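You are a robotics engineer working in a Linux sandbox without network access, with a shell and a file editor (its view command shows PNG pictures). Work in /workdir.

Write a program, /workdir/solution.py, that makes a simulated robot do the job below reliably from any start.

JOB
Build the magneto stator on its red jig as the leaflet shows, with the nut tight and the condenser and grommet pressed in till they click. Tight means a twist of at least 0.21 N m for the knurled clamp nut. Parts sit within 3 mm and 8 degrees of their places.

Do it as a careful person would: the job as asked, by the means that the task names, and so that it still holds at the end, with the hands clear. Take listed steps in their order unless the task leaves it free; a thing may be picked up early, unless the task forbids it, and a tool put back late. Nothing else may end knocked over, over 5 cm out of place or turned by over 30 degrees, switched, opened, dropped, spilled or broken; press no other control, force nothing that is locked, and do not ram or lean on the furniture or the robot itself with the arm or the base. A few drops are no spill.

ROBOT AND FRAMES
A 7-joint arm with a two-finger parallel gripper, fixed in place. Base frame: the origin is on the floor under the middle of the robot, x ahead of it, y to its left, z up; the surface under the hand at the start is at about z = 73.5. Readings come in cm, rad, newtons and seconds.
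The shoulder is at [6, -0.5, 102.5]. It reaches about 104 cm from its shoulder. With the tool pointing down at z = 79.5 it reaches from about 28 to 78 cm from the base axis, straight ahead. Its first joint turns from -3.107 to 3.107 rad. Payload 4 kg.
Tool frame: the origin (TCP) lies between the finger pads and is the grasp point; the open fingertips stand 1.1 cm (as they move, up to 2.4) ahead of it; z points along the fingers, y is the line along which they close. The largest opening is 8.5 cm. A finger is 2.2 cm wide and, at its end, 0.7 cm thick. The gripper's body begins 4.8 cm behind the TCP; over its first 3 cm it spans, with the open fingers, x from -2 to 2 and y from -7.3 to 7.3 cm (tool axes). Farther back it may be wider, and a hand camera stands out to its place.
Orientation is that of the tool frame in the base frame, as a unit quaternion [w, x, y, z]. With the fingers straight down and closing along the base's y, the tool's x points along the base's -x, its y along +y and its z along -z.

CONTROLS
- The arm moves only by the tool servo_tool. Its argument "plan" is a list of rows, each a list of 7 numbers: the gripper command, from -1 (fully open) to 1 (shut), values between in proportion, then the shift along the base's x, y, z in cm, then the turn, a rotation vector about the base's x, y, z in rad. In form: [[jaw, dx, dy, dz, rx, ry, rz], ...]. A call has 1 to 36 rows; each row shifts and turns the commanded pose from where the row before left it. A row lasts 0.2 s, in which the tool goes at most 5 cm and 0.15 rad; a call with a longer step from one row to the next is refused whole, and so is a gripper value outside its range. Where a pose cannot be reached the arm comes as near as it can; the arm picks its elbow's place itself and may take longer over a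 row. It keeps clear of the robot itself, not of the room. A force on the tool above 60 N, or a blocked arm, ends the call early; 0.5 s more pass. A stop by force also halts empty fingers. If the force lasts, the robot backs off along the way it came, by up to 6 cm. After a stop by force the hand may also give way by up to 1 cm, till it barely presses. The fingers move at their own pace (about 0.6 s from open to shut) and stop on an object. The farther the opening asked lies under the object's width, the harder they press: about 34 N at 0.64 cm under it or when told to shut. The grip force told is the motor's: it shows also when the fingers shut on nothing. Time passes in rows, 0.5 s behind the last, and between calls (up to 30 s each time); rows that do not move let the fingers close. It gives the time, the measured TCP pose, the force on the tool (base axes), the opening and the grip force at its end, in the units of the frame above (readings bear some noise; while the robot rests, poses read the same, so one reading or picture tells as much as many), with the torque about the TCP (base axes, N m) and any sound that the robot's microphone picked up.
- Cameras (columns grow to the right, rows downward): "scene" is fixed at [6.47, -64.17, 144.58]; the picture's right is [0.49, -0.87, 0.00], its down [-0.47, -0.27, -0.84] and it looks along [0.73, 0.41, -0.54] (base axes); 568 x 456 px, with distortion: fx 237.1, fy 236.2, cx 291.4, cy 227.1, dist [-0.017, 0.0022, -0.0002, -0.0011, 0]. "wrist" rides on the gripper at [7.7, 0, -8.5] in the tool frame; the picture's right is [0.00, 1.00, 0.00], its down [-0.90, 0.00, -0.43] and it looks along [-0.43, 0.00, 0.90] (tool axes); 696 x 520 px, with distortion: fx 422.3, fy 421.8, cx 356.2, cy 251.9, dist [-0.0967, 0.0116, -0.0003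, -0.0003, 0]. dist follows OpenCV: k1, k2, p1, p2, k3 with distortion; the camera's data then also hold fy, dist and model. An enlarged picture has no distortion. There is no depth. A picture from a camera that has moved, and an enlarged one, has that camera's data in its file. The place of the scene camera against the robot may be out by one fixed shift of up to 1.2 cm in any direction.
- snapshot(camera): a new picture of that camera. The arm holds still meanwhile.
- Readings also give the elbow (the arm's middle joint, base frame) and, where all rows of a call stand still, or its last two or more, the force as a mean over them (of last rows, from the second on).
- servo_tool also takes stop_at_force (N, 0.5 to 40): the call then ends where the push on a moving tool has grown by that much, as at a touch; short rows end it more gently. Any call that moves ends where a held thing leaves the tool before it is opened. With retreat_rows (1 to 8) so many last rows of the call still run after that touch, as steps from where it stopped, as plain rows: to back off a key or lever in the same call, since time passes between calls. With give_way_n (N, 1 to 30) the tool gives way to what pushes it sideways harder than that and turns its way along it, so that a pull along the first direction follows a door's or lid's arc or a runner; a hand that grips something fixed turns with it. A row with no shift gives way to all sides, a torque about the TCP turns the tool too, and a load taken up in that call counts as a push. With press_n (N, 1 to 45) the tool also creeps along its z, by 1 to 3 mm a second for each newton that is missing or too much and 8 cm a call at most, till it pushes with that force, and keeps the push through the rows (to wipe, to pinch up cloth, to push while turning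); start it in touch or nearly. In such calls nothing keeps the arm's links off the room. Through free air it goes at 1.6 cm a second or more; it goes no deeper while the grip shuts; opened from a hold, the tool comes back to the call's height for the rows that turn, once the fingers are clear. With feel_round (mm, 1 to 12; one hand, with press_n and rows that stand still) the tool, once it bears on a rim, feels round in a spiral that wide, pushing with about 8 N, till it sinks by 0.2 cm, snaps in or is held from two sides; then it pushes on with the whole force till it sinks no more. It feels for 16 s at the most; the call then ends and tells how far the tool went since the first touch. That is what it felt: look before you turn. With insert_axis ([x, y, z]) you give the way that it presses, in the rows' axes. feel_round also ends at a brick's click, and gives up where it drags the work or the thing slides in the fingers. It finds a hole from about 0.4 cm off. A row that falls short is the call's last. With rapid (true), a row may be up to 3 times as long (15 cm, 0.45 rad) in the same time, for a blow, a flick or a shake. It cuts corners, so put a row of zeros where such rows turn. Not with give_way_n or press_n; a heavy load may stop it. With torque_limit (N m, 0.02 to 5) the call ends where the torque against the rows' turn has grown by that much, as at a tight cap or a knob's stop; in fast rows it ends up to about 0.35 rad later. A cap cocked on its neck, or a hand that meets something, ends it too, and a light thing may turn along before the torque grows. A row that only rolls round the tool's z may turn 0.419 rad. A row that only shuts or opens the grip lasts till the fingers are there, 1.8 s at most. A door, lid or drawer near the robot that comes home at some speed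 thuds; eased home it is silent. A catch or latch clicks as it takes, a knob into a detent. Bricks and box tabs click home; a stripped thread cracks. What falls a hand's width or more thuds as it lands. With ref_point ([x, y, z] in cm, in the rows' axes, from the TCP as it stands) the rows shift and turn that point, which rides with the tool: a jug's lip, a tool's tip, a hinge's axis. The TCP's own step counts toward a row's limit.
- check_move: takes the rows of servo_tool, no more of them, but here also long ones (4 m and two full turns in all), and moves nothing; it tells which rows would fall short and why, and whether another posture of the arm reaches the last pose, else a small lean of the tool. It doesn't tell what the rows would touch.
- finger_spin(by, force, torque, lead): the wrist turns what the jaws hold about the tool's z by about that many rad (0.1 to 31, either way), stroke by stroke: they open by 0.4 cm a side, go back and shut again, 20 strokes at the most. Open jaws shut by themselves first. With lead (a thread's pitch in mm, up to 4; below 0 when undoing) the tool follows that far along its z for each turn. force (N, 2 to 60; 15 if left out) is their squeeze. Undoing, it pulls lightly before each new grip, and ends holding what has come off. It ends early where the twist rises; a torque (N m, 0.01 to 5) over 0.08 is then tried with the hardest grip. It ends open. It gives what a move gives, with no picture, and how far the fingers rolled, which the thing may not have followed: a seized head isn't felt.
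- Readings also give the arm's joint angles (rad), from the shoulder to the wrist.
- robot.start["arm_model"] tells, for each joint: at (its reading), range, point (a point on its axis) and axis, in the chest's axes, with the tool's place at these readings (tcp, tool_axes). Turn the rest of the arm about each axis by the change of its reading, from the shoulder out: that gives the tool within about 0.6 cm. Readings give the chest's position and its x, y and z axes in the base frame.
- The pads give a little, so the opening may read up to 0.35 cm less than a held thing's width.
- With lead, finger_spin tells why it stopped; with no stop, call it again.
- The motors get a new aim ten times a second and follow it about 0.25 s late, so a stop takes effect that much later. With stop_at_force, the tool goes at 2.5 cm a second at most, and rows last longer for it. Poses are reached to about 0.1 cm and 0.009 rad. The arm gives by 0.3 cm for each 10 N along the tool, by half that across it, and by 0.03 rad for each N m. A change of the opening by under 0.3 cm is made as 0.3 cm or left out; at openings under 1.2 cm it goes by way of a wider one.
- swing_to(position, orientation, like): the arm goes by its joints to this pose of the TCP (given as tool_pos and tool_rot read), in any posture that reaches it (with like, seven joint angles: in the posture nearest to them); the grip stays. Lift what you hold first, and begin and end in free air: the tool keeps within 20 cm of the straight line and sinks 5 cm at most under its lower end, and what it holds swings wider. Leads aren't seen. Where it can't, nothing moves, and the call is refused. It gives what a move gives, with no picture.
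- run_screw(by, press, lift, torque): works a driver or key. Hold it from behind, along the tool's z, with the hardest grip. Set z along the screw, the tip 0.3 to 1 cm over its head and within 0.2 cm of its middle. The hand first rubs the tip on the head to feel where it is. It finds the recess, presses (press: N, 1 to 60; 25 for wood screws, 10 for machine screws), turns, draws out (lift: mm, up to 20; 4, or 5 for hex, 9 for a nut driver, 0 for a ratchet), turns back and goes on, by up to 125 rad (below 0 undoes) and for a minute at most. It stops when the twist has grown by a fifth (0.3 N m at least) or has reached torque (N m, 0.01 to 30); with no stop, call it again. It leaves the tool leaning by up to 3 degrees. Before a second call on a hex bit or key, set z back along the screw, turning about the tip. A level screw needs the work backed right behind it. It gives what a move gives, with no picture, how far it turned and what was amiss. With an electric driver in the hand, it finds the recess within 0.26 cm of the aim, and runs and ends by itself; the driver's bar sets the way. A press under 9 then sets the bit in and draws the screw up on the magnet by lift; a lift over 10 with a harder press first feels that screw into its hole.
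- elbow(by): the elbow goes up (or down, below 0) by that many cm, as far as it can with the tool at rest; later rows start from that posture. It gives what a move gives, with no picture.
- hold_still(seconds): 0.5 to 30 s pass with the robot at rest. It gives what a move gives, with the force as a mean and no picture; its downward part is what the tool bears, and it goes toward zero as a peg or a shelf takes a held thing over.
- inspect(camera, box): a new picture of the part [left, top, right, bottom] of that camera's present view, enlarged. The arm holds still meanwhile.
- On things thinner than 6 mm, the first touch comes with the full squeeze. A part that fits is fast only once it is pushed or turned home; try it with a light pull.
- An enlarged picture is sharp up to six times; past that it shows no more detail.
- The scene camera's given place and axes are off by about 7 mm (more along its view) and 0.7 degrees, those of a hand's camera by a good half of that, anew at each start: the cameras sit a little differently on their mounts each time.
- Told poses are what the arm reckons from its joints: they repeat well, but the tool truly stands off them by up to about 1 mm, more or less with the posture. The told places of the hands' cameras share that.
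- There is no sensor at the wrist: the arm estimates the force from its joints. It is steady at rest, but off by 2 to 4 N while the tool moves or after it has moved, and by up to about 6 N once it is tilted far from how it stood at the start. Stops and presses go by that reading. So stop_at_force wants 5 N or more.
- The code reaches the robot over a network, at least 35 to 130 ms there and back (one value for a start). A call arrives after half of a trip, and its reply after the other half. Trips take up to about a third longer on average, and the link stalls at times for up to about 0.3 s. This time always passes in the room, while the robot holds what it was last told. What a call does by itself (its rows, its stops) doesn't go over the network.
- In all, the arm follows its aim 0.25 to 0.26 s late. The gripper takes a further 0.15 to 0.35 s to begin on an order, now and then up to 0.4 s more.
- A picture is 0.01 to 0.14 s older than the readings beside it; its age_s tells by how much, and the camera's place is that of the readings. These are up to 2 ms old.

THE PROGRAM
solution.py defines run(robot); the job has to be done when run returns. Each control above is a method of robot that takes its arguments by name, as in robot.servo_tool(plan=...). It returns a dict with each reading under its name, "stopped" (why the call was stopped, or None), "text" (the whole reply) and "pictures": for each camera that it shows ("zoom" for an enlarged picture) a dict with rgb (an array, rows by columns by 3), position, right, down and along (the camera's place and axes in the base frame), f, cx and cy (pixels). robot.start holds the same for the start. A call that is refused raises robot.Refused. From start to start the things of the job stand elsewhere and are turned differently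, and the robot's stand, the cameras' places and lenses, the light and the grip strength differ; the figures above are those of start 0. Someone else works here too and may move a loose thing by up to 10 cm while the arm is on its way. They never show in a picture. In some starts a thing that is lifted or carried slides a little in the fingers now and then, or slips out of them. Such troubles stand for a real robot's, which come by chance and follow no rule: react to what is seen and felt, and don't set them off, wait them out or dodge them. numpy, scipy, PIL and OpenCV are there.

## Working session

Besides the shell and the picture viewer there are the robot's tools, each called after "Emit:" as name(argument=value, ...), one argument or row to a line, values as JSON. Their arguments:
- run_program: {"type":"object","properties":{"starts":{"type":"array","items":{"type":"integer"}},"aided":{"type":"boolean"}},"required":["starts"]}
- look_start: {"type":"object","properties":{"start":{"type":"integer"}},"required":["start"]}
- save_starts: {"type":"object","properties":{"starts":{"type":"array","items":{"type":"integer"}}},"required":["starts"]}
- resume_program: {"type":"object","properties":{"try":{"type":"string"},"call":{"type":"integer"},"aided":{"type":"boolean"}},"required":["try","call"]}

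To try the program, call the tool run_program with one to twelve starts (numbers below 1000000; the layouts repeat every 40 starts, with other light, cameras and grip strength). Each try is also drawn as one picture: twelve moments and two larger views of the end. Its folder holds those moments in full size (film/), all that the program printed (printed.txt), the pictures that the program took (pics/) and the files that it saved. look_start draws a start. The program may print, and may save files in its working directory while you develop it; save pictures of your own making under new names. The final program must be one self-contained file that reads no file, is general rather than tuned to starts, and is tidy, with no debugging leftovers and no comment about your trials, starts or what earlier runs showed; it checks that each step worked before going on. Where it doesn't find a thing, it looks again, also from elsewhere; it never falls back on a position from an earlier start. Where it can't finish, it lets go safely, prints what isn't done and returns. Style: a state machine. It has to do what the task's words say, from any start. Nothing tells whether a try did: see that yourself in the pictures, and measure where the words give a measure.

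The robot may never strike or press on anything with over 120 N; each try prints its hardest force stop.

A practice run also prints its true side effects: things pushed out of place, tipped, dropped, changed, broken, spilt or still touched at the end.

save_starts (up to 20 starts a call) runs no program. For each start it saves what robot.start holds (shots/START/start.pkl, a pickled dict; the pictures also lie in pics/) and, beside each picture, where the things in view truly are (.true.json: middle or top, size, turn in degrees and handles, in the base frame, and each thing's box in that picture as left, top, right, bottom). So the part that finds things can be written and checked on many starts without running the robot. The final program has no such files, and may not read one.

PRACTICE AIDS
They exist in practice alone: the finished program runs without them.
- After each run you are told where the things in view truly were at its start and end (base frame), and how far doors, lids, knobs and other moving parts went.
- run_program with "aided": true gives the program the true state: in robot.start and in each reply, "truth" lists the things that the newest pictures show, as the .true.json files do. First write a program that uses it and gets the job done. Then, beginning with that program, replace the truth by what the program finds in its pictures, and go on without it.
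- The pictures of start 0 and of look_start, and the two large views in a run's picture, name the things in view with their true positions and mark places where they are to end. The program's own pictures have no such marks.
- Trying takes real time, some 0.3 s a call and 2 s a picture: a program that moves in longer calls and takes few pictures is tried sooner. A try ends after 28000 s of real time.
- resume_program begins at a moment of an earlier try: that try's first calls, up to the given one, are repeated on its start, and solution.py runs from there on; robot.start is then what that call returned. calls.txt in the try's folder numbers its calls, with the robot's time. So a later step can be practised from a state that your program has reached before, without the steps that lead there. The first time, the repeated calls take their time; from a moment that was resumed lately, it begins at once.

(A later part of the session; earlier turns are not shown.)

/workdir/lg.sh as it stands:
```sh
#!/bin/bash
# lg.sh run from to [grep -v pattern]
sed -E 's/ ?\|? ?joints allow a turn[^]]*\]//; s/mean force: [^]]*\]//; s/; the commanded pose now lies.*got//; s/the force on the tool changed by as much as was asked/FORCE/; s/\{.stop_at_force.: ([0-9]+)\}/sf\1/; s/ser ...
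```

```bash
cd /workdir && cat src/50_find.py
```

```text
# ---------------------------------------------------------------- finding loose parts

# A colour is (warmth, tint, light): log ratios red to blue, green to both, and brightness, each
# counted from the board's. Each stuff has a line through the colours it takes on in light and
# shade, and a spread round that line.
COLOURS = {
    'board': ([(0, 0, 0.25), (0, 0, -0.1), (-0.02, 0, -0.45), (0, 0, -0.9)], (0.045, 0.016, 0.15)),
    'table': ([(-0.76, -0.04, 0.05), (-0.74, -0.04, -0.35), (-0.68, -0.03, -0.9)], (0.055, 0.02, 0.15)),
    'beech': ([(0.1, -0.07, 0.05), (0.2, -0.07, -0.4), (0.35, -0.06, -1.0)], (0.1, 0.03, 0.2)),
    'alu': ([(-0.46, -0.05, 0.65), (-0.46, -0.05, 0.25), (-0.35, -0.04, 0)], (0.05, 0.02, 0.15)),
    'iron': ([(-0.5, -0.06, 0.2), (-0.5, -0.06, -0.3), (-0.3, -0.04, -0.9)], (0.07, 0.02, 0.2)),
    'steel': ([(-0.45, -0.05, 0.8), (-0.45, -0.05, 0.2), (-0.38, -0.04, -0.6)], (0.12, 0.025, 0.2)),
    'white': ([(-0.42, -0.04, 0.7), (-0.38, -0.04, 0.4), (-0.32, -0.03, -0.1)], (0.09, 0.025, 0.15)),
    'black': ([(-0.45, -0.05, -0.5), (-0.42, -0.05, -1.0), (-0.35, -0.05, -1.7)], (0.16, 0.035, 0.2)),
    'red': ([(0.25, -0.3, 0), (0.45, -0.35, -0.5), (0.5, -0.35, -1.1)], (0.2, 0.08, 0.25)),
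    'copper': ([(0.1, -0.11, 0.2), (0.6, -0.15, -0.4), (0.6, -0.14, -1.2)], (0.3, 0.04, 0.25)),
    'blue': ([(-1.35, -0.1, 0.1), (-1.45, -0.11, -0.3), (-1.2, -0.11, -1.1)], (0.15, 0.04, 0.2)),
    'green': ([(-0.62, 0.45, 0.1), (-0.66, 0.57, -0.3), (-0.5, 0.45, -1.1)], (0.1, 0.1, 0.2)),
    'yellow': ([(0.7, 0.32, 0.25), (0.9, 0.38, -0.1), (1.15, 0.45, -0.9)], (0.2, 0.08, 0.2)),
    'brass': ([(-0.2, 0.1, 0.7), (0.45, 0.2, 0.3), (0.55, 0.2, -0.3), (0.7, 0.25, -1.0)], (0.25, 0.07, 0.25))}
COLOURS['chrome'] = COLOURS['steel']
STUFFS, METALS = list(COLOURS), ('alu', 'iron', 'steel')
# The most that a wrong colour counts against each stuff: chrome mirrors what lies round it.
DOUBTS = np.float32([0.5 if stuff == 'chrome' else 3 for stuff in STUFFS])
SHADES = [np.arange(-2.0, 1.9, 0.035), np.arange(-0.6, 0.9, 0.022), np.arange(-2.2, 1.1, 0.12)]


def colour_table():
    """Log odds of each stuff, against any odd colour, for each shade."""
    table = []
    for line, spread in COLOURS.values():
        knots = np.linspace(0, len(line) - 1, 10)
        bells = [np.exp(-0.5 * ((axis - np.interp(knots, range(len(line)), values)[:, None]) / s) ** 2) / s
                 for axis, values, s in zip(SHADES, np.transpose(line), spread)]
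        table.append(np.log1p(np.einsum('ka,kb,kc->abc', *bells).ravel() / 4).astype(np.float16))
    return np.array(table)


ODDS = colour_table()
PART_ODDS = ODDS[STUFFS.index('alu'):].max(0)


class Evidence:
    """A view's colours, at half size, weighed against the things known to be in it."""

    def __init__(self, view, board_colour):
        self.view = view
        rgb = cv2.GaussianBlur(view.rgb.astype(np.float32), (0, 0), 1.2)[::2, ::2]
        r, g, b = np.moveaxis(np.log(rgb + 8) - np.log(board_colour + 8), 2, 0)
        colour = np.stack([r - b, g - (r + b) / 2, (r + g + b) / 3], -1)
        colour[rgb.min(2) > 245] = COLOURS['white'][0][0]
        at = [np.round((c - axis[0]) / (axis[1] - axis[0])).astype(int)
              for c, axis in zip(np.moveaxis(colour, 2, 0), SHADES)]
        self.shade = np.ravel_multi_index(at, [len(axis) for axis in SHADES], mode='clip').astype(np.int32)
        self.known = np.maximum(self.odds('board'), self.odds('table'))
        self.open = np.pad(np.ones(np.subtract(self.shade.shape, 2), bool), 1)
        self.dismissed = np.zeros_like(self.open)

    def odds(self, stuff):
        return ODDS[STUFFS.index(stuff)][self.shade].astype(np.float32)

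    def outline(self, pts, grow):
        """The pixels covered by the hull of these points, grown by that many cm."""
        mask = np.zeros(self.shade.shape, np.uint8)
        hull = cv2.convexHull(np.clip(self.view.pixels(pts) * 4, -1e5, 1e5).astype(np.int32))
        cv2.fillConvexPoly(mask, hull, 1, shift=3)
        cv2.polylines(mask, [hull], True, 1, int(np.clip(grow * self.view.scale(pts.mean(0)), 1, 40)), shift=3)
        return mask > 0

    def cover(self, model, pose):
        """Notes that this thing hides whatever there is to find in its pixels."""
        for loft in model.lofts:
            verts = apply(pose, loft.verts.reshape(-1, 3))
            if model is CLUTTER:
                verts[:, 2] = verts[:, 2].min()
            self.open &= ~self.outline(verts, 0.2)

    def explain(self, model, pose, strictly=False):
        """Notes that this thing accounts for its pixels: for all, or strictly for those of its colours."""
        for loft in model.lofts:
            mask = self.outline(apply(pose, loft.verts.reshape(-1, 3)), 0.2)
            if mask.any():
                odds = self.odds(loft.stuff)
                if not strictly:
                    odds = np.maximum(odds, np.maximum(PART_ODDS[self.shade] - 0.3, 2))
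                elif loft.stuff in METALS:
                    odds = np.max([self.odds(stuff) for stuff in METALS], 0)
                self.known[mask] = np.maximum(self.known, odds)[mask]

    def dismiss(self, blob):
        self.dismissed[(blob[:, 1] // 2).astype(int), (blob[:, 0] // 2).astype(int)] = True

    def gain(self, stuffs, uv):
        """How much better than the known things the numbered stuffs account for those pixels."""
        rows, columns = self.shade.shape
        at = np.clip(uv[..., 1] / 2 + 0.5, 0, rows - 1).astype(np.int32) * columns
        at += np.clip(uv[..., 0] / 2 + 0.5, 0, columns - 1).astype(np.int32)
        odds = ODDS.ravel()[stuffs * ODDS.shape[1] + self.shade.ravel()[at]] - self.known.ravel()[at]
        return np.clip(odds, -DOUBTS[stuffs], 4) * self.open.ravel()[at]

    def blobs(self):
        """The pixels of each patch that the known things don't account for."""
        odd = self.known < np.maximum(PART_ODDS[self.shade] - 0.5, 1.2)
        odd = (odd & self.open & ~self.dismissed).astype(np.uint8)
        size = int(0.13 * self.view.scale(self.view.ground(self.view.size / 2, self.view.eye[2] - 28))) + 1
        odd = cv2.morphologyEx(odd, cv2.MORPH_OPEN, np.ones((size, size)))
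        count, label = cv2.connectedComponents(cv2.morphologyEx(odd, cv2.MORPH_CLOSE, np.ones((size, size))))
        return [np.argwhere(label == k)[:, ::-1] * 2.0 for k in range(1, count)]


class Relief:
    """The height of the topmost surface at each place round the jig, in cells of 1 mm.

    Where the room under the plate is to count, a second relief gives the floor of that cellar.
    """

    def __init__(self, jig, solids, cellar=None):
        self.corner, self.cellar = jig[:2, 3] - 60, cellar
        self.table = jig[2, 3] + TABLE_Z
        self.maps = {0: np.full((1200, 1200), self.table, np.float32)}
        for model, pose in solids:
            for loft in model.lofts:
                self.add(loft, pose)
                if model is FIXTURES and loft is model.lofts[0]:
                    for hole in (jig @ RACK_HOLES)[:, :3, 3]:
                        cv2.circle(self.maps[0], tuple(map(int, self.cell(hole))), 4, hole[2], -1)

    def cell(self, pts):
        return np.clip((pts[..., :2] - self.corner) * 10 + 0.5, 0, 1199).astype(np.int32)

    def add(self, loft, pose):
        verts = apply(pose, loft.verts.reshape(-1, 3))
        low, high = self.cell(verts).min(0), self.cell(verts).max(0) + 1
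        patch = self.maps[0][low[1]:high[1], low[0]:high[0]]
        mask = np.zeros(patch.shape, np.uint8)
        hull = cv2.convexHull((((verts[:, :2] - self.corner) * 10 - low) * 8).astype(np.int32))
        cv2.fillConvexPoly(mask, hull, 1, shift=3)
        x, y = (self.corner[k] + np.arange(low[k], high[k]) / 10 for k in (0, 1))
        top = np.full(patch.shape, verts[:, 2].max())
        for normal in loft.normals @ pose[:3, :3].T:
            if 0.2 < normal[2] < 0.99999:
                plane = (verts @ normal).max() - normal[0] * x - normal[1] * y[:, None]
                top = np.minimum(top, plane / normal[2])
        np.maximum(patch, top * mask, out=patch)

    def at(self, pts, grow=0.0):
        """The greatest height within grow of each point."""
        if grow not in self.maps:
            size = (2 * round(grow * 10) + 1,) * 2
            shape = cv2.getStructuringElement(cv2.MORPH_ELLIPSE if grow < 1 else cv2.MORPH_RECT, size)
            self.maps[grow] = cv2.dilate(self.maps[0], shape)
        cell = self.cell(pts)
        return self.maps[grow][cell[..., 1], cell[..., 0]]

    def room(self, pts, grow=0.0):
        """How high each set of points keeps above everything."""
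        z = pts[..., 2]
        room = z - self.at(pts, grow)
        if self.cellar:
            room = np.maximum(room, np.minimum(z - self.cellar.at(pts, grow), self.table - TABLE_Z - grow - z))
        return room.min(-1)

    def level_round(self, point, radius):
        ring = np.mgrid[-1:1:25j, -1:1:25j].reshape(2, -1).T
        return np.ptp(self.at(point[:2] + ring[norm(ring) <= 1] * radius)) < 0.1


class Finder:
    """Tells which part shows in a patch of some views, and how it lies."""

    def __init__(self, evidence, relief, others, kinds):
        self.evidence, self.relief, self.others, self.kinds = evidence, relief, others, kinds
        self.views = [e.view for e in evidence]
        self.rng = np.random.default_rng(0)

    def colour_scores(self, model, turns, spots):
        """Sets the model down with each turn at each spot; returns its middles and their scores."""
        pts, normals, areas, lofts = model.skin
        stuffs = np.array([STUFFS.index(loft.stuff) for loft in model.lofts])[lofts]
        back = turns.transpose(0, 2, 1).astype(np.float32)
        world = (pts - model.middle).astype(np.float32) @ back
        world[..., :2] += spots[:, None]
        middles = np.c_[spots, (self.relief.at(world) - world[..., 2]).max(1)]
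        world[..., 2] += middles[:, 2:]
        scores = 0
        for evidence in self.evidence:
            toward = np.einsum('kij,kj->ki', back, unit(evidence.view.eye - middles))
            shown = np.maximum(toward @ normals.T, 0) * areas
            scores = scores + (evidence.gain(stuffs, evidence.view.pixels(world)) * shown).sum(1)
        return middles, scores

    def swarm(self, model, spots, down=None):
        """The pose that suits the colours best: lying with that axis down, or in any way."""
        count = 300 if down is not None else 900
        turns = Rotation.from_rotvec(self.rng.uniform(-PI, PI, (count, 1)) * EZ)
        if down is None:
            turns = Rotation.from_quat(self.rng.standard_normal((count, 4)))
            if model.radius > 4:
                turns = Rotation.from_rotvec(turns.as_rotvec() * (0.1, 0.1, 1.2))
        else:
            turns = turns * Rotation.from_rotvec(turn_between(down, -EZ))
        spots = spots[self.rng.integers(len(spots), size=count)]
        free = EZ if down is not None else np.array([1, 1, 1]) * min(1, 2 / model.radius)
        for size in (1, 0.7, 0.45, 0.3, 0.18, 0.1, 0):
            middles, scores = self.colour_scores(model, turns.as_matrix(), spots)
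            best = np.argsort(-scores)[:int(3 + count * size / 12)]
            pick = np.r_[best, best[self.rng.integers(len(best), size=count // 2)]]
            noise = self.rng.standard_normal((len(pick), 5)) * size
            noise[:len(best)] = 0
            turns = Rotation.from_rotvec(noise[:, :3] * free * 0.4) * turns[pick]
            spots = spots[pick] + noise[:, 3:] * (0.2 + 0.12 * model.radius)
        return frame(middles[best[0]], turns[0].as_rotvec()) @ frame(-model.middle), scores[best[0]]

    def colour_score(self, model, pose):
        """The area, in the mean of the views, times the log odds that the model gains there."""
        stuffs = np.array([STUFFS.index(loft.stuff) for loft in model.lofts])
        middle, back, total = apply(pose, model.middle), inv(pose), 0
        grid = np.mgrid[-1:1:48j, -1:1:48j].reshape(2, -1).T * model.radius * 1.15
        for evidence in self.evidence:
            view = evidence.view
            uv = view.pixels(middle) + grid * view.scale(middle)
            depth, lofts = model.cast(apply(back, view.eye), view.rays(uv) @ back[:3, :3].T)
            met = np.isfinite(depth)
            total += evidence.gain(stuffs[lofts[met]], uv[met]).sum()
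        return total * (model.radius * 2.3 / 47) ** 2 / len(self.evidence)

    def turn_plate(self, pose):
        """The plate's pose, turned so that its coloured dots lie on the pictures'."""
        turns = [pose @ rot_z(a) for a in np.arange(0, 2 * PI, 0.03)]
        votes = 0
        for dot in PLATE.model.lofts[-2:]:
            pts = np.array([apply(T, (dot.verts[0, ::4] + dot.middle) / 2) for T in turns])
            for e in self.evidence:
                votes += np.maximum(e.gain(STUFFS.index(dot.stuff), e.view.pixels(pts)), 0).sum(1)
        return turns[np.convolve(np.tile(votes, 3), np.hanning(7), 'same')[len(turns):-len(turns)].argmax()]

    def polish(self, kind, pose):
        """The part drawn onto the edges, with its score and the share of its edges that show."""
        model = kind.model
        fit = Fit(self.views, model, pose, 0.35 * max(1, model.radius / 3), self.others)
        if kind is PLATE:
            fit = Fit(self.views, model, self.turn_plate(fit.pose), 0.4, self.others)
        part = Part(kind, fit.pose)
        floating = abs(self.relief.room(apply(fit.pose, model.skin[0])))
        askew = norm(turn_between(-fit.pose[2, :3], kind.rest_near(-fit.pose[2, :3])[0]))
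        level = self.relief.level_round(part.middle, model.radius)
        part.support = fit.support
        part.score = self.colour_score(model, fit.pose) + fit.seen * (fit.support - 0.45) / len(self.views)
        part.score -= min(askew / 0.15, 1) * (2 if level else 0.7) + np.clip(5 * floating - 1, 0, 2)
        return part

    def other_ways(self, part):
        """The poses in which the part could lie on its spot, those whose edges show best."""
        model, options = part.kind.model, []
        slides = np.c_[np.mgrid[-0.3:0.31:0.1, -0.3:0.31:0.1, -0.1:0.11:0.1].reshape(3, -1).T, np.zeros((147, 3))]
        for down in [axis for axis, _ in part.kind.rests] + [LEANING] * part.kind.is_round:
            for spin in SPINS[:1 if part.kind.is_round and abs(down[2]) == 1 else None]:
                pose = frame(part.middle) @ spin @ frame(turn=turn_between(down, -EZ)) @ frame(-model.middle)
                pose = moved(pose, -EZ * self.relief.room(apply(pose, model.skin[0])))
                steps = slides @ carried(frame(turn=turn_of(pose))).T
                sights = [(Edges(v, model, pose, 0.45 * v.scale(part.middle), ()), v) for v in self.views]
                votes = sum(e.votes(steps, 0.06 * v.scale(part.middle) + 0.5) / (e.weight.sum() + 1) for e, v in sights)
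                options.append((votes.max(), stepped(pose, steps[votes.argmax()])))
        return [pose for _, pose in sorted(options, key=lambda option: -option[0])[:4]]

    def lay_flat(self, part):
        """Sets a part that lies nearly flat squarely on its surface, if its edges bear that out."""
        model = part.kind.model
        down = part.pose[:3, :3] @ part.kind.rest_near(-part.pose[2, :3])[0]
        if norm(turn_between(down, -EZ)) < 0.14 / max(1, model.radius / 2):
            pose = turned(part.pose, turn_between(down, -EZ), part.middle)
            low = apply(pose, model.corners)
            low = low[low[:, 2] < low[:, 2].min() + 0.02]
            drop = np.percentile(low[:, 2] - self.relief.at(low), 20)
            pose = moved(pose, -EZ * drop * (abs(drop) < 0.5))
            held = trust(pose, frame(part.middle), (0.15, 0.15, 0.005), (0.001, 0.001, 0.05))
            fit = Fit(self.views, model, pose, 0.25, self.others, held)
            if fit.support > part.support - 0.25:
                part.pose = fit.pose

    def suspects(self, evidence, blob, area):
        """The kinds whose colours and size would suit a good part of the patch."""
        odds = ODDS[:, evidence.shade[(blob[:, 1] // 2).astype(int), (blob[:, 0] // 2).astype(int)]]
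        likely = (odds > 1.5) & (odds > odds.max(0) - 2.5)
        likely[STUFFS.index('chrome')] |= likely[STUFFS.index('red')]
        shares = [likely[STUFFS.index(kind.body.stuff)].mean() for kind in self.kinds]
        return [kind for kind, share in zip(self.kinds, shares)
                if share > 0.06 and share * area > (0.3 if kind.is_wide else 0.08) * kind.model.radius ** 2]

    def identify(self, evidence, blob, level):
        """The part that shows in this patch of one of the views, with the kinds it might also be."""
        view = evidence.view
        uv = blob[self.rng.integers(len(blob), size=200)]
        uv += (blob.mean(0) - uv) * self.rng.random((200, 1))
        under = self.relief.at(view.ground(uv, level))
        spots = view.ground(uv, under[:, None] + self.rng.uniform(0.3, 1.4, (200, 1)))
        area = len(blob) * (2 / view.scale(spots.mean(0))) ** 2
        free = [None] * (1 if self.relief.level_round(spots.mean(0), 2.5) else 2)
        guesses = [(kind, *self.swarm(kind.model, spots[:, :2], down))
                   for kind in self.suspects(evidence, blob, area)
                   for down in [axis for axis, _ in kind.rests] + free]
        guesses.sort(key=lambda guess: -guess[2])
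        parts = [self.polish(kind, pose) for kind, pose, score in guesses[:8] if score > 0.5 * guesses[0][2]]
        if not parts:
            return None
        best = max(parts, key=lambda part: part.score)
        if best.kind in (NUT, PEG, TERMINAL, PICKUP, GROMMET, CONDENSER):
            for turn in HALF_TURNS[:1 if best.kind.is_round else 2]:
                parts.append(self.polish(best.kind, best.pose @ turned(np.eye(4), turn, best.kind.body.middle)))
        best = max(parts, key=lambda part: part.score)
        if not best.kind.is_wide and best.support < 0.8 and best.score > best.kind.model.radius ** 2:
            parts += [self.polish(best.kind, pose) for pose in self.other_ways(best)]
            parts += [self.polish(part.kind, part.pose) for part in sorted(parts, key=lambda part: -part.score)[:3]]
        best = max(parts, key=lambda part: part.score)
        best.rivals, best.views = {guess[0] for guess in guesses}, len(self.views)
        return best


class Bench:
    """What is known of the bench: the fixed things, the seats and the loose parts."""

    def __init__(self, jig, views):
        self.jig = Part(Kind('jig', JIG, [], []), jig)
        self.seats, self.loose, self.lumps = leaflet_steps(self.jig), [], []
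        self.leaflet = jig @ shift(19, -1, TABLE_Z)
        rack = Seat(Kind('rack', FIXTURES, [], []), self.jig, shift(), 0)
        self.rack = [Seat(PEG, rack, at, 1.25, 0.7, tilt=MOST_TILT) for at in RACK_HOLES]
        pts = apply(jig, [(x, y, BOARD_Z) for x in range(-10, 14) for y in range(-10, 11)
                          if max(abs(x), abs(y)) > 7])
        self.colour = np.median(np.vstack([
            sample(v.rgb, v.pixels(pts)[None])[0][v.clear(pts, [self.jig.solid, *v.fingers()], 0.3)]
            for v in views]), 0)

    def find_leaflet(self, views):
        held = trust(self.leaflet, self.leaflet, (1, 1.5, 0.01), (0.001, 0.001, 0.03))
        fits = [Fit(views, LEAFLET, self.leaflet @ shift(0, y), 2.0, held=held) for y in (-5, -2.5, 0, 2.5, 5)]
        self.leaflet = max(fits, key=lambda fit: fit.support).pose

    def stopovers(self, kind):
        """The free holes of the rack, in which a peg can be stood up to be gripped anew."""
        return [hole for hole in self.rack if hole.kind is kind
                and all(norm(part.middle - hole.middle) > 1.5 for part in self.loose)]

    def standing(self, but=None):
        """The (model, pose) pairs of the board and all that is built on it."""
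        parts = [self.jig] + [seat for seat in self.seats if seat.filled]
        return [(BOARD, self.jig.pose), (FIXTURES, self.jig.pose)] + [p.solid for p in parts if p is not but]

    def lacks(self, kind):
        """How many more parts of the kind are needed than have been found."""
        return (sum(seat.kind is kind and not seat.filled for seat in self.seats) -
                sum(part.kind is kind for part in self.loose))

    def aloft(self, point):
        """Whether the point lies above the plate, once that is on the jig."""
        x, y, z = apply(inv(self.jig.pose), point)
        return self.seats[0].filled and z > 0 and math.hypot(x, y) < RIM + 1

    def way_out(self, part):
        """The level shift that would bring the part out from under the plate."""
        centre = self.jig.pose[:3, 3]
        out = unit((part.middle - centre) * (1, 1, 0))
        under = RIM + 0.2 - ((apply(part.pose, part.kind.model.corners) - centre) @ out).min()
        return out * max(under, 0) * (self.seats[0].filled and part.middle[2] < centre[2])

    def relief(self, but=None):
        """The heights of everything that the hand has to keep clear of."""
        jig, standing = self.jig.pose, self.standing()
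        rest = [part.solid for part in self.loose + self.lumps if part is not but]
        rest += [(CLUTTER, jig), (LEAFLET_STAND, self.leaflet)]
        cellar = Relief(jig, standing[:3] + rest) if but and self.way_out(but).any() else None
        relief = Relief(jig, standing + rest, cellar)
        if but and but.kind.is_wide:
            for loft in but.kind.model.lofts:
                if loft is not but.kind.body:
                    relief.add(loft, but.pose)
        return relief

    def finder(self, views, aloft):
        """A finder for the missing parts on top of the stator, or for any part below its level."""
        jig, standing = self.jig.pose, self.standing()
        loose, evidence = [part.solid for part in self.loose], [Evidence(view, self.colour) for view in views]
        for e in evidence:
            for solid in [(LEAFLET, self.leaflet), (CLUTTER, jig), *e.view.fingers()]:
                e.cover(*solid)
            for solid in [self.jig.solid, *loose]:
                if not aloft or solid[0] is not JIG:
                    e.explain(*solid)
            for solid in standing[1:] if aloft else standing[1:2]:
                e.explain(*solid, strictly=True)
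            if aloft:
                e.open &= e.outline(apply(jig, ROOM_ALOFT), 0)
            for solid in () if aloft else standing[3:]:
                e.cover(*solid)
        kinds = [kind for kind in KINDS if not aloft or self.lacks(kind) > 0]
        return Finder(evidence, Relief(jig, standing if aloft else standing[:3]), standing[1:] + loose, kinds)

    def study(self, views, point, radius, afresh=True):
        """Finds the loose parts that lie within the radius round the point, on the stator if that is
        where the point is, else on the bench; returns them."""
        def near(places):
            x, y, _ = np.moveaxis(apply(inv(self.leaflet), places), -1, 0)
            return (norm((places - point)[..., :2]) < radius) & ((x < 1) | (abs(y) > 23))

        def elsewhere(parts):
            return [part for part in parts if not near(part.middle) or self.aloft(part.middle) != aloft]

        aloft, found = self.aloft(point), []
        self.loose, self.lumps = elsewhere(self.loose) if afresh else self.loose, elsewhere(self.lumps)
        finder = self.finder(views, aloft)
        evidence, level = finder.evidence, self.jig.pose[2, 3] + (1.5 if aloft else BOARD_Z + 0.5)
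        for e in evidence:
            for _ in range(20):
                blobs = [(blob, e.view.ground(blob, level)) for blob in e.blobs()]
                blobs = [blob for blob, at in blobs if near(at).mean() > 0.25
                         and len(blob) * (2 / e.view.scale(at.mean(0))) ** 2 > 0.45]
                if not blobs:
                    break
                blob = max(blobs, key=len)
                part = finder.identify(e, blob, level)
                if part and part.support > 0.5 and part.score > 2 * part.kind.model.radius ** 2:
                    finder.lay_flat(part)
                    self.loose = [p for p in self.loose if not part.takes_in(p.middle)] + [part]
                    found.append(part)
                    finder.others = finder.others + [part.solid]
                    for other in evidence:
                        other.explain(*part.solid)
                else:
                    e.dismiss(blob)
                    if part and part.score > 3:
                        self.lumps.append(part)
        return found

    def seated(self, views, seat):
        """The part as it shows in its seat or on the way into it, or None."""
        model, others = seat.kind.model, self.standing(seat)[2:]
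        along = abs(seat.own_way)
        best = None
        for short in np.arange(0, seat.run, 0.5):
            pose = moved(seat.pose, -seat.way * short)
            held = trust(pose, pose @ frame(model.middle), 0.05 + 0.2 * along, (0.025, 0.025, 0.03))
            fit = Fit(views, model, pose, 0.4, others, held)
            best = fit if best is None or fit.support > best.support + 0.05 else best
            if best.support > 0.8:
                break
        part = Part(seat.kind, best.pose)
        fits = seat.aside(part) < 0.25 and part.miss(seat.pose)[1] < 0.12 and seat.short(part) > -0.3
        return part if fits and best.support > 0.55 else None

    def refit(self, views, carrier, others):
        """Draws a part that carries seats onto the views. Once clamped, the core takes all along."""
        model, pose, others = carrier.kind.model, carrier.pose, others + self.standing(carrier)[2:]
        swing = 0.003 if carrier is self.jig else 0.015
        fit = Fit(views, model, pose, 0.3, others, trust(pose, pose, (0.06, 0.06, 0.01), (0.001, 0.001, swing)))
        if fit.support < 0.85:
            far = Fit(views, model, pose, 0.9, others, trust(pose, pose, (0.3, 0.3, 0.01), (0.001, 0.001, 4 * swing)))
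            fit = far if far.support > fit.support + 0.1 else fit
        if fit.seen > 8 * len(views) and fit.support > 0.5:
            if carrier.kind is CORE and any(seat.locked for seat in self.seats):
                self.jig.pose = fit.pose @ inv(carrier.at)
            else:
                carrier.pose = fit.pose
```

```bash
cd /workdir && ./lg.sh 024_start29 126 300 | grep -v "^ *[0-9.]* #" | head -70; ./lg.sh 024_start29 126 175 | grep "#" | head -30
```

```text
 126.7 study core [-10.1 17.9 -2.2] t0 s224/0.87
 126.7 PICK core p29 
 126.7 plan w3.20 tilt0 camhi u0.00 d0.30 play0.55
 137.0 fit11 pick sup 0.88 seen 118 shift [ 0.01 0.07 -0. ] turn [ 0.1 -0.2 0.1]
 143.4 CARRY core p30 
 146.0 ALIGN core p30 
 146.0 fit12 refit_grip sup 0.91 seen 97 shift [-0.01 -0.01 -0.01] turn [-0.1 -0. 0.2]
 146.0 fit13 refit_grip sup 0.91 seen 97 shift [-0.01 -0.01 -0.01] turn [-0.1 -0. 0.2]
 146.0 fit14 refit sup 0.48 seen 0 shift [ 0. -0.01 -0. ] turn [ 0. 0. -0.]
 146.0 fit15 refit sup 1.00 seen 0 shift [ 0.12 -0.1 -0. ] turn [-0. -0. -0.]
 148.6 fit16 refit_grip sup 0.88 seen 97 shift [ 0. -0. -0.] turn [ 0. -0.1 -0. ]
 148.6 fit17 refit_grip sup 0.88 seen 97 shift [ 0. -0. -0.] turn [ 0. -0.1 -0. ]
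 148.6 fit18 refit sup 0.00 seen 0 shift [0. 0. 0.] turn [-0. 0. 0.]
 148.6 fit19 refit sup 0.00 seen 0 shift [0. 0. 0.] turn [-0. 0. 0.]
 149.6 INSERT core p32 
 162.9 CHECK core p32 
 167.6 fit20 refit sup 0.95 seen 13 shift [ 0.1 -0.11 0.01] turn [ 0. 0. -0.]
 167.6 fit21 seated sup 0.93 seen 236 shift [ 0.1 -0.07 0.24] turn [-0.2 -0.5 -0.1]
 167.6 PICK core p34 
 167.6 plan w3.20 tilt0 camhi u0.00 d0.10 play0.55
 177.3 fit22 pick sup 0.91 seen 109 shift [-0.03 0.06 -0.04] turn [-0.1 0. 0. ]
 187.6 CARRY core p35 
 188.6 ALIGN core p35 
 188.6 fit23 refit_grip sup 0.93 seen 101 shift [-0.02 0. 0.1 ] turn [-0.4 -0.3 -0.1]
 188.6 fit24 refit_grip sup 0.93 seen 100 shift [-0.03 0. 0.1 ] turn [-0.4 -0.3 -0.1]
 188.6 fit25 refit sup 1.00 seen 0 shift [ 0. 0. -0.] turn [-0. 0. 0.]
 191.0 fit26 refit_grip sup 0.94 seen 101 shift [-0.03 -0. 0.05] turn [-0. 0.1 0. ]
 191.0 fit27 refit_grip sup 0.94 seen 100 shift [-0.04 -0. 0.05] turn [-0. 0.1 0. ]
 191.0 fit28 refit sup 0.00 seen 0 shift [0. 0. 0.] turn [-0. 0. 0.]
 191.0 fit29 refit sup 0.00 seen 0 shift [0. 0. 0.] turn [-0. 0. 0.]
 192.1 INSERT core p37 
 205.6 CHECK core p37 
 210.3 fit30 refit sup 0.98 seen 14 shift [ 0.05 -0.11 0. ] turn [-0. 0. 0.1]
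 210.3 fit31 seated sup 0.91 seen 229 shift [ 0.05 -0.08 0.22] turn [-0.2 -0.3 -0.1]
 210.3 PICK core p39 
 210.3 plan w3.20 tilt0 camhi u0.00 d0.10 play0.55
 220.0 fit32 pick sup 0.91 seen 109 shift [ 0.01 0.03 -0.04] turn [-0.1 -0.1 0. ]
 230.2 CARRY core p40 
 231.3 ALIGN core p40 
 231.3 fit33 refit_grip sup 0.94 seen 101 shift [-0.05 0. 0.07] turn [-0.4 -0.3 -0.2]
 231.3 fit34 refit_grip sup 0.94 seen 101 shift [-0.05 -0. 0.07] turn [-0.4 -0.3 -0.2]
 231.3 fit35 refit sup 1.00 seen 0 shift [ 0.01 0.01 -0. ] turn [-0. 0. 0.]
 233.7 fit36 refit_grip sup 0.94 seen 101 shift [-0.03 -0. 0.04] turn [-0. 0.1 0. ]
 233.7 fit37 refit_grip sup 0.94 seen 101 shift [-0.03 -0. 0.05] turn [-0. 0.1 0. ]
 233.7 fit38 refit sup 0.00 seen 0 shift [0. 0. 0.] turn [-0. 0. 0.]
 233.7 fit39 refit sup 0.00 seen 0 shift [0. 0. 0.] turn [-0. 0. 0.]
 234.8 INSERT core p42 
 247.8 CHECK core p42 
 253.7 fit40 refit sup 0.68 seen 16 shift [ 0.1 -0.13 0. ] turn [ 0. 0. -0.]
 253.7 fit41 refit sup 0.71 seen 16 shift [ 0.11 -0.13 0. ] turn [-0. 0. -0.4]
 253.7 fit42 seated sup 0.89 seen 226 shift [ 0.12 -0.12 0.26] turn [ 0.1 -0.6 -0.1]
 253.7 PICK core p44 
 253.7 plan w3.20 tilt0 camhi u-0.00 d0.10 play0.55
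 263.5 fit43 pick sup 0.82 seen 114 shift [-0.01 0.01 -0.04] turn [0.2 0.1 0. ]
 272.0 RECOVER core the part has left the fingers p45 
 273.2 CHOOSE core p45 
 273.2 SEARCH core p45 
 275.9 study copper coil [-10.4 2.2 -2.1] t0 s29/0.96; nut [ -1.9 -13.3 -2.4] t0 s42/0.99; terminal block [12.1 -6.9 -2.1] t0 s26/0.98; pickup [13.3 3.4 -2.4] t0 s24/1.00
 275.9 SEARCH_STATOR core p46 
 126.7 #69 10 [-3.78 18.76 12.45] F [ 0. -0. 1.] w 8.51 e137 q7 -0.2
 137.0 #71 6 [-10.24 17.86 3.55] F [-1. 0. 0.] w 4.29 e137 q7 -0.2
 137.9 #73 1 [-10.16 17.89 2.6 ] F [ 0. -0. 1.] w 4.29 e136 q7 -0.2
 140.3 #74 9 sf7 [-10.13 17.94 0.4 ] F [-1. 0. 0.] w 4.29 e135 q7 -0.2
 142.0 #75 1 [-10.12 17.94 0.4 ] F [-0. 0. 0.] w 3.17 e135 q7 -0.2 
 143.4 #76 4 [-10.19 17.88 3.43] F [ 0. 0. -2.] w 3.17 e136 q7 -0.2
 146.0 #77 9 [ 0.05 0.03 10.36] F [ 0. -0. -2.] w 3.17 e136 q7 0.1
 147.0 #79 1 [ 0.04 0.06 10.35] F [-0. -0. -2.] w 3.17 e136 q7 0.1
 148.6 #80 5 sf7 [0.06 0.02 9.08] F [ 0. -0. -2.] w 3.17 e135 q7 0.1
 149.6 #82 1 sf7 [0.05 0.01 9.1 ] F [ 0. -0. -2.] w 3.17 e135 q7 0.1
 157.4 #83 36 sf7 [ 0.06 -0.05 5.57] F [ 3. -2. -1.] w 3.17 e134 q7 0.1
 160.3 #84 11 sf7 [ 0.02 -0.03 4.89] F [ 2. -2. -1.] w 3.17 e134 q7 0.1 | stopped in row 11: FORCE
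 161.8 #85 1 [-0.04 0.04 4.92] F [ 1. -0. 1.] w 3.81 e134 q7 0.1 
 162.9 #86 3 [-0.05 0.01 9.95] F [ 0. 1. -0.] w 3.81 e136 q7 0.1
 164.7 #87 5 [ 4.57 1.29 14.1 ] F [-0. -1. 1.] w 8.51 e134 q7 0.3
 167.6 #89 11 [ 3.36 -3.39 14.19] F [ 0. -0. 2.] w 8.51 e135 q7 -0.6
```

```bash
cd /workdir && cat src/20_things.py
```

```text
# ---------------------------------------------------------------- the things of the job (cm)

def disc(stuff, r, rings, at=None, holes=(), edged=True):
    return Loft(stuff, circle(r), rings, at, holes, edged)


def box(stuff, a, b, rings, at=None, r=0.0, holes=(), edged=True):
    return Loft(stuff, rect(a, b, r), rings, at, holes, edged)


def hex_hole(top, edged=True):
    return Loft(None, hexagon(1.85), [0, top], edged=edged)


# The jig's frame: on the post's axis, on top of the grey disc, with the white triangle at -x.
TABLE_TOP = 73.5
BOARD_Z, TABLE_Z, STUD_TOP, RIM = -3.2, -4.2, 5.2, 7.2
TRIANGLE = shift(-4.62, 0, -1.2)
GROMMET_SEAT, CONDENSER_SEAT = shift(-3.0, 5.196), shift(3.0, -5.196)
POLES = [rot_z(PI / 6 + k * PI / 3) for k in range(6)]
ALONG_X = rot_y(PI / 2)

JIG = Model([box('red', 11.17, 11.17, [-3.0, -1.22], r=1.2),
             disc('iron', 3.6, [-1.22, 0]),
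             Loft('steel', hexagon(1.8), [0, 2.45, (3.18, 0.44)]),
             disc('steel', 0.4, [3.18, 5.0, (STUD_TOP, 0.09)]),
             disc('brass', 0.245, [0, 0.4, (0.58, 0.08)], shift(-2.8))], 0.15,
            marks=[((np.radians([0, 120, 240]), np.full(3, 0.43)), TRIANGLE)])


BOARD = Model([box('board', 27, 64, [TABLE_Z, BOARD_Z], shift(2))], 0.5)
RACK_HOLES = [shift(5, -11 - 3.6 * k, -2.85) for k in range(6)]
FIXTURES = Model([box('beech', 2.18, 20.17, [BOARD_Z, -1.6], shift(5, -20),
                      holes=[disc(None, 0.245, [0, 1.25], at) for at in RACK_HOLES]),
                  box('beech', 2.2, 2.2, [BOARD_Z, -2.3], shift(11.5, -28.5)),
                  box('beech', 2.0, 2.0, [BOARD_Z, -2.4], shift(-6.5, 27.5))], 0.3)

ROOM_ALOFT = disc(None, RIM, [0, 2.5]).verts.reshape(-1, 3)

# Room that the test rig, its leads and the rag take up beside the board.
CLUTTER = Model([box(None, 30, 22, [TABLE_Z, -2.8], shift(22.5, -49.2)),
                 box(None, 28, 20, [TABLE_Z, 3], shift(22.5, -50.5)),
                 box(None, 12, 21, [TABLE_Z, 22], shift(32, -49.5)),
                 box(None, 24, 18, [TABLE_Z, -2], shift(-4, -51)),
                 box(None, 28, 21, [TABLE_Z, 8], shift(1, 48.5))], 30)

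# The leaflet's frame: on the table, in the middle of its lower edge; it leans back along x.
LEAFLET = Model([box('paper', 0.02, 42, [0, 30], shift(z=0.33) @ rot_y(0.52))], 0.4)
LEAFLET_STAND = Model([box('paper', 20, 42.4, [-0.2, 30.2], shift(-0.15, 0, 0.33) @ rot_y(0.52) @ shift(10))], 9)


def plate_model():
    pins = [shift(-6.12, y) for y in (-0.6, 0.6)] + [shift(6.12, y) for y in (-0.9, 0.9)]
    holes = [hex_hole(0.3, False), disc(None, 0.37, [0, 0.3], shift(-2.8)),
             disc(None, 0.53, [0, 0.3], GROMMET_SEAT, edged=False)]
    return Model([disc('alu', RIM, [0, 0.3], holes=holes),
                  disc('alu', 1.8, [0.3, 1.2], holes=[hex_hole(1.2)]),
                  disc('alu', 0.83, [0.3, 0.6], GROMMET_SEAT, [disc(None, 0.53, [0, 0.6], GROMMET_SEAT)]),
                  disc('alu', 1.04, [0.3, 0.97], CONDENSER_SEAT, [disc(None, 0.87, [0.3, 0.97], CONDENSER_SEAT)]),
                  *[disc('steel', 0.185, [0.3, 1.0, (1.15, 0.07)], at) for at in pins],
                  disc('blue', 0.5, [0.3, 0.305], shift(0, 6.4)),
                  disc('green', 0.5, [0.3, 0.305], shift(0, -6.4))], 0.15)


def core_model():
    poles = [box('iron', 1.0, 1.39, [2.65, 5.22, (5.51, 0.13)], at @ shift(z=0.5) @ ALONG_X,
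                 holes=[disc(None, 0.215, [0, 1], at @ shift(4.91))]) for at in POLES]
    return Model([Loft('iron', hexagon(5.3), [0, 1], holes=[hex_hole(1, False)]),
                  disc('iron', 1.6, [1, 2], holes=[hex_hole(2)]), *poles], 0.12)


def coil_model(wire):
    bore, tunnel = (box(None, 1.11, 1.51, [-0.75, 0.75], ALONG_X, edged=e) for e in (True, False))
    return Model([box('black', 2.18, 2.78, [-0.75, -0.66], ALONG_X, 0.43, [bore]),
                  box('black', 2.18, 2.78, [0.66, 0.75], ALONG_X, 0.43, [tunnel]),
                  box(wire, 2.0, 2.6, [-0.66, 0.66], ALONG_X, 0.5, [tunnel], edged=False)])


def block_model(stuff, length, height, r, pitch, top):
    holes = [disc(None, 0.233, [0, height], shift(0, y)) for y in (-pitch, pitch)]
    return Model([box(stuff, 1.29, length, [0, height], r=r, holes=holes), top], 0.07)


def pinch(z, width, a, b, turn=np.eye(4)):
    """Two faces to hold: a tool frame between them, their distance and their half sizes in it."""
    return shift(z=z) @ turn @ rot_y(PI), width, a, b


class Kind:
    """A kind of part; its z axis points up when it is built in.

    rests: (the part's axis that points down, quarter turns from upright) for each way it can lie;
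    same: turns about its middle that leave it the same, besides any about z for a round part;
    body: the number of the loft that the fingers hold.
    """

    def __init__(self, name, model, pinches, rests, same=(), is_round=False, body=0):
        self.name, self.model, self.pinches, self.is_round = name, model, pinches, is_round
        self.same = [turned(np.eye(4), turn, model.middle) for turn in [(0, 0, 0), *same]]
        self.rests, self.body = rests, model.lofts[body]
        self.is_wide = model.radius > 4

    def ways_to_lie(self, down):
        """All of its rests; a round part is rolled so that its side faces along down."""
        spin = rot_z(np.arctan2(down[1], down[0]) * self.is_round)
        ways = [((spin @ same)[:3, :3] @ axis, flips) for axis, flips in self.rests for same in self.same]
        return [way for k, way in enumerate(ways) if all(way[0] @ axis < 0.9 for axis, _ in ways[:k])]

    def rest_near(self, down):
        return max(self.ways_to_lie(down), key=lambda way: way[0] @ down)


UPRIGHT, ON_SIDE, ON_END, INVERTED = (-EZ, 0), (EX, 1), (EY, 1), (EZ, 2)
LEANING = unit(np.array([0.86, 0, -0.51]))
HALF_TURNS = PI * np.eye(3)
ACROSS_X, ACROSS_Z = rot_z(PI / 2), rot_x(PI / 2)

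PLATE = Kind('back plate', plate_model(), [pinch(0.75, 3.6, 0, 0.45)], [UPRIGHT], body=1)
CORE = Kind('core', core_model(), [pinch(1.5, 3.2, 0, 0.5)], [UPRIGHT],
            [k * PI / 3 * EZ for k in range(1, 6)], body=1)
WASHER = Kind('washer', Model([disc('steel', 1.39, [0, 0.4], holes=[disc(None, 0.48, [0, 0.4])])]),
              [pinch(0.2, 2.78, 0, 0.2)], [UPRIGHT], HALF_TURNS[:1], True)
NUT = Kind('nut', Model([disc('brass', 1.465, [(0.3, 0.06), 0.37, 1.34, (1.4, 0.06)],
                              holes=[disc(None, 0.43, [0.3, 1.4])]),
                         disc('brass', 1.01, [0, 0.3], holes=[disc(None, 0.52, [0, 0.3])])]),
           [pinch(0.87, 3.0, 0, 0.5), pinch(0.7, 1.4, 0.75, 0.75, ACROSS_Z)],
           [UPRIGHT, ON_SIDE, INVERTED], is_round=True)
BLUE_COIL, GREEN_COIL, COPPER_COIL = COILS = [
    Kind(wire + ' coil', coil_model(wire),
         [pinch(0, 2.8, 0.72, 0.75), pinch(0, 1.5, 1.2, 1.0, ACROSS_X), pinch(0, 2.2, 0.72, 1.05, ACROSS_Z)],
         [UPRIGHT, ON_SIDE, ON_END], HALF_TURNS, body=2) for wire in ('blue', 'green', 'copper')]
PEG = Kind('peg', Model([disc('white', 0.2, [(0, 0.04), 0.1, 1.25]),
                         disc('white', 0.6, [1.25, 2.08, (2.2, 0.07)])], 0.07),
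           [pinch(1.7, 1.2, 0, 0.43), pinch(1.1, 2.2, 0.15, 0.15, ACROSS_Z)], [UPRIGHT, ON_SIDE, INVERTED], is_round=True, body=1)
TERMINAL = Kind('terminal block',
                block_model('yellow', 2.39, 1.3, 0.2, 0.6, box('brass', 0.8, 0.1, [1.3, 1.9])),
                [pinch(0.65, 1.29, 1.0, 0.62, ACROSS_X), pinch(0.65, 2.39, 0.45, 0.62),
                 pinch(0.95, 1.9, 0.4, 0.2, ACROSS_Z)],
                [UPRIGHT, ON_SIDE, ON_END], HALF_TURNS[2:])
PICKUP = Kind('pickup', block_model('black', 2.79, 1.4, 0.3, 0.9, disc('steel', 0.3, [1.4, 1.48])),
              [pinch(0.7, 1.29, 1.1, 0.67, ACROSS_X), pinch(0.7, 2.79, 0.35, 0.67),
               pinch(0.74, 1.48, 0.3, 0.3, ACROSS_Z)],
              [UPRIGHT, ON_SIDE, ON_END, INVERTED], HALF_TURNS[2:])
GROMMET = Kind('grommet', Model([disc('black', 0.5, [(0, 0.09), 0.18, 0.63]),
                                 disc('black', 0.85, [(0.63, 0.09), 0.75, 1.45, (1.55, 0.09)],
                                      holes=[disc(None, 0.25, [0.9, 1.55])])], 0.07),
               [pinch(1.1, 1.7, 0, 0.35), pinch(0.775, 1.55, 0.3, 0.3, ACROSS_Z)],
               [UPRIGHT, ON_SIDE, INVERTED], is_round=True, body=1)
CONDENSER = Kind('condenser', Model([disc('chrome', 0.8, [(0, 0.12), 0.1, 2.48, (2.58, 0.12)]),
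                                     disc('red', 0.65, [2.58, 2.63]),
                                     disc('brass', 0.15, [2.63, 3.0])], 0.08),
                 [pinch(1.7, 1.6, 0, 0.75), pinch(1.5, 3.0, 0.2, 0.2, ACROSS_Z)], [UPRIGHT, ON_SIDE], is_round=True)
KINDS = [PLATE, CORE, WASHER, NUT, *COILS, PEG, TERMINAL, PICKUP, GROMMET, CONDENSER]


class Part:
    """A part and its pose. One found in pictures also has a score for the find, the share of its
    edges that showed, the number of views, and the kinds that it might be as well."""

    score, support, views, rivals = np.inf, 1.0, 2, ()

    def __init__(self, kind, pose):
        self.kind, self.pose = kind, pose

    @property
    def middle(self):
        return apply(self.pose, self.kind.model.middle)

    @property
    def flips(self):
        """The quarter turns that it takes to set the part upright."""
        return self.kind.rest_near(-self.pose[2, :3])[1]

    @property
    def solid(self):
        return self.kind.model, self.pose

    def takes_in(self, point):
        point = apply(inv(self.pose), point)
        return min(loft.distance(point) for loft in self.kind.model.lofts) < 0.3

    def like(self, pose):
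        """Of the poses in which the part looks as it does now, the one nearest to the given one."""
        options = [self.pose @ same for same in self.kind.same]
        if self.kind.is_round:
            spins = [(inv(T) @ pose)[:2, :2] for T in options]
            options = [T @ rot_z(np.arctan2(s[1, 0] - s[0, 1], s[0, 0] + s[1, 1]))
                       for T, s in zip(options, spins)]
        return min(options, key=lambda T: gap(T, pose)[1])

    def miss(self, pose):
        """How far the part's middle and its axes are from that pose."""
        return norm(self.middle - apply(pose, self.kind.model.middle)), gap(self.like(pose), pose)[1]


class Seat(Part):
    """A part's place on its carrier.

    The part goes in along way (in its own axes) and is engaged for the last run of it. It is let
    go with spare left to go, where the fingers have no room for the rest; the hand may lean by
    tilt. A seat is tried once its part has been put in, locked once that has clicked or is
    tight, and filled once it has been checked.
    """

    def __init__(self, kind, carrier, at, run, spare=0.0, way=-EZ, tilt=0.2):
        self.kind, self.carrier, self.at = kind, carrier, at
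        self.tried = self.locked = self.filled = False
        self.run, self.spare, self.own_way, self.tilt = run, spare, way, tilt

    @property
    def pose(self):
        return self.carrier.pose @ self.at

    @pose.setter
    def pose(self, pose):
        self.at = inv(self.carrier.pose) @ pose

    @property
    def way(self):
        return self.pose[:3, :3] @ self.own_way

    def short(self, part):
        """How far the part still has to go in."""
        return (self.middle - part.middle) @ self.way

    def aside(self, part):
        return norm(part.middle - self.middle + self.short(part) * self.way)

    def engages(self, part):
        """Whether the part is somewhere on its way in."""
        return self.short(part) < self.run + 0.3 and self.aside(part) < 0.8

    def takes(self, part):
        """Whether the part is far enough in to be let go."""
        return self.short(part) < min(self.spare + 0.45, self.run - 0.25) and self.aside(part) < 0.3


def leaflet_steps(jig):
    """The seats in the order in which the leaflet fills them."""
    plate = Seat(PLATE, jig, shift(), STUD_TOP, tilt=0.4)
    core = Seat(CORE, jig, shift(z=1.2), STUD_TOP - 1.2, tilt=0.4)
    coils = zip([BLUE_COIL, GREEN_COIL] + 4 * [COPPER_COIL], [POLES[k] for k in (1, 4, 0, 2, 3, 5)])
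    return [plate, core, Seat(WASHER, core, shift(z=2.0), 2.0, 0.2),
            Seat(NUT, core, shift(z=2.4), 1.6, 0.7, tilt=0.03),
            *[Seat(kind, core, pole @ shift(3.4, 0, 0.5), 2.85, 1.3, -EX) for kind, pole in coils],
            *[Seat(PEG, core, pole @ shift(4.91, 0, -0.25), 1.25, 0.35) for pole in POLES],
            Seat(TERMINAL, plate, shift(-6.12, 0, 0.3), 0.9),
            Seat(PICKUP, plate, shift(6.12, 0, 0.3), 0.9),
            Seat(GROMMET, plate, GROMMET_SEAT @ shift(z=-0.03), 0.63),
            Seat(CONDENSER, plate, CONDENSER_SEAT @ shift(z=0.3), 0.6)]


# ---------------------------------------------------------------- the hand, in the tool's frame

OPEN = 8.5
CAMERA = frame((7.69, 0, -8.48), (0, -0.4448, 0)) @ rot_z(PI / 2)


def tip(width):
    """How far the fingertips stand ahead of the TCP at this opening."""
    return np.sqrt(5.715 ** 2 - (width / 2 - 0.5) ** 2) - 3.2


def finger_frames(width):
    """For each finger: the middle of its tip's inner edge, with y pointing outward."""
    return [rot_z(a) @ shift(0, width / 2, tip(width)) for a in (0, PI)]


def finger_model():
    ang = np.r_[np.arange(9) * PI / 8, 1.5 * PI]
    outline = ang, np.r_[np.abs(np.cos(ang[:9])) * 0.68 - np.sin(ang[:9]) * 0.4 + 0.4, 3.74]
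    across = rot_x(PI / 2)
    return Model([Loft('black', outline, [-0.155, 0], across),
                  Loft('pad', outline, [-0.667, -0.155], across),
                  box('black', 1.3, 0.72, [-5, -1.1, (-0.6, 0.1)], shift(0, 1.02), edged=False),
                  box('black', 3.9, 2.9, [-9, -3.9], shift(0, 1.6), edged=False)], 0.08)


FINGER = finger_model()


def shell(xs, ys, zs, pitch):
    """Points on the faces of a box."""
    axes = [np.linspace(a, b, int(np.ceil((b - a) / pitch)) + 1) for a, b in (xs, ys, zs)]
    pts = np.stack(np.meshgrid(*axes), -1).reshape(-1, 3)
    return pts[((pts == pts.min(0)) | (pts == pts.max(0))).any(1)]


HAND_BODY = np.vstack([shell((-2, 2), (-7.2, 7.2), (-8.5, -4.8), 1.4),
                       shell((-5.5, 3.9), (-2, 2), (-10.5, -6.5), 1.4),
                       shell((6.6, 9.6), (-1.4, 1.4), (-11, -8.1), 1.4),
                       shell((3.5, 9.6), (-3, 3), (-14, -11), 1.5),
                       *[np.c_[r * np.cos(np.arange(16) * PI / 8), r * np.sin(np.arange(16) * PI / 8), [z] * 16]
                         for r, z in [(3.9, -8), (3.9, -10), *[(4.8, z) for z in range(-12, -38, -3)]]]])


@lru_cache(maxsize=64)
def finger_points(width, play):
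    """Points on the room that the fingers take up from this opening to one wider by play a side."""
    back = [(x, np.interp(z, (0.5, 1.1, 4.9), (1.15, 1.4, 3.15)) + play, -z)
            for x in (-0.7, -0.35, 0, 0.35, 0.7) for z in np.arange(0.5, 5, 0.3)]
    pts = np.vstack([shell((-1.1, 1.1), (0.05, 0.72 + play), (-1.6, 0), 0.45),
                     shell((-1.1, 1.1), (0.05, 0.72 + play), (-3.8, -2.1), 0.75), back,
                     shell((-1.95, 1.95), (0.2, 3 + play), (-5, -3.9), 1.1)])
    return np.vstack([apply(at, pts) for at in finger_frames(width)])
```

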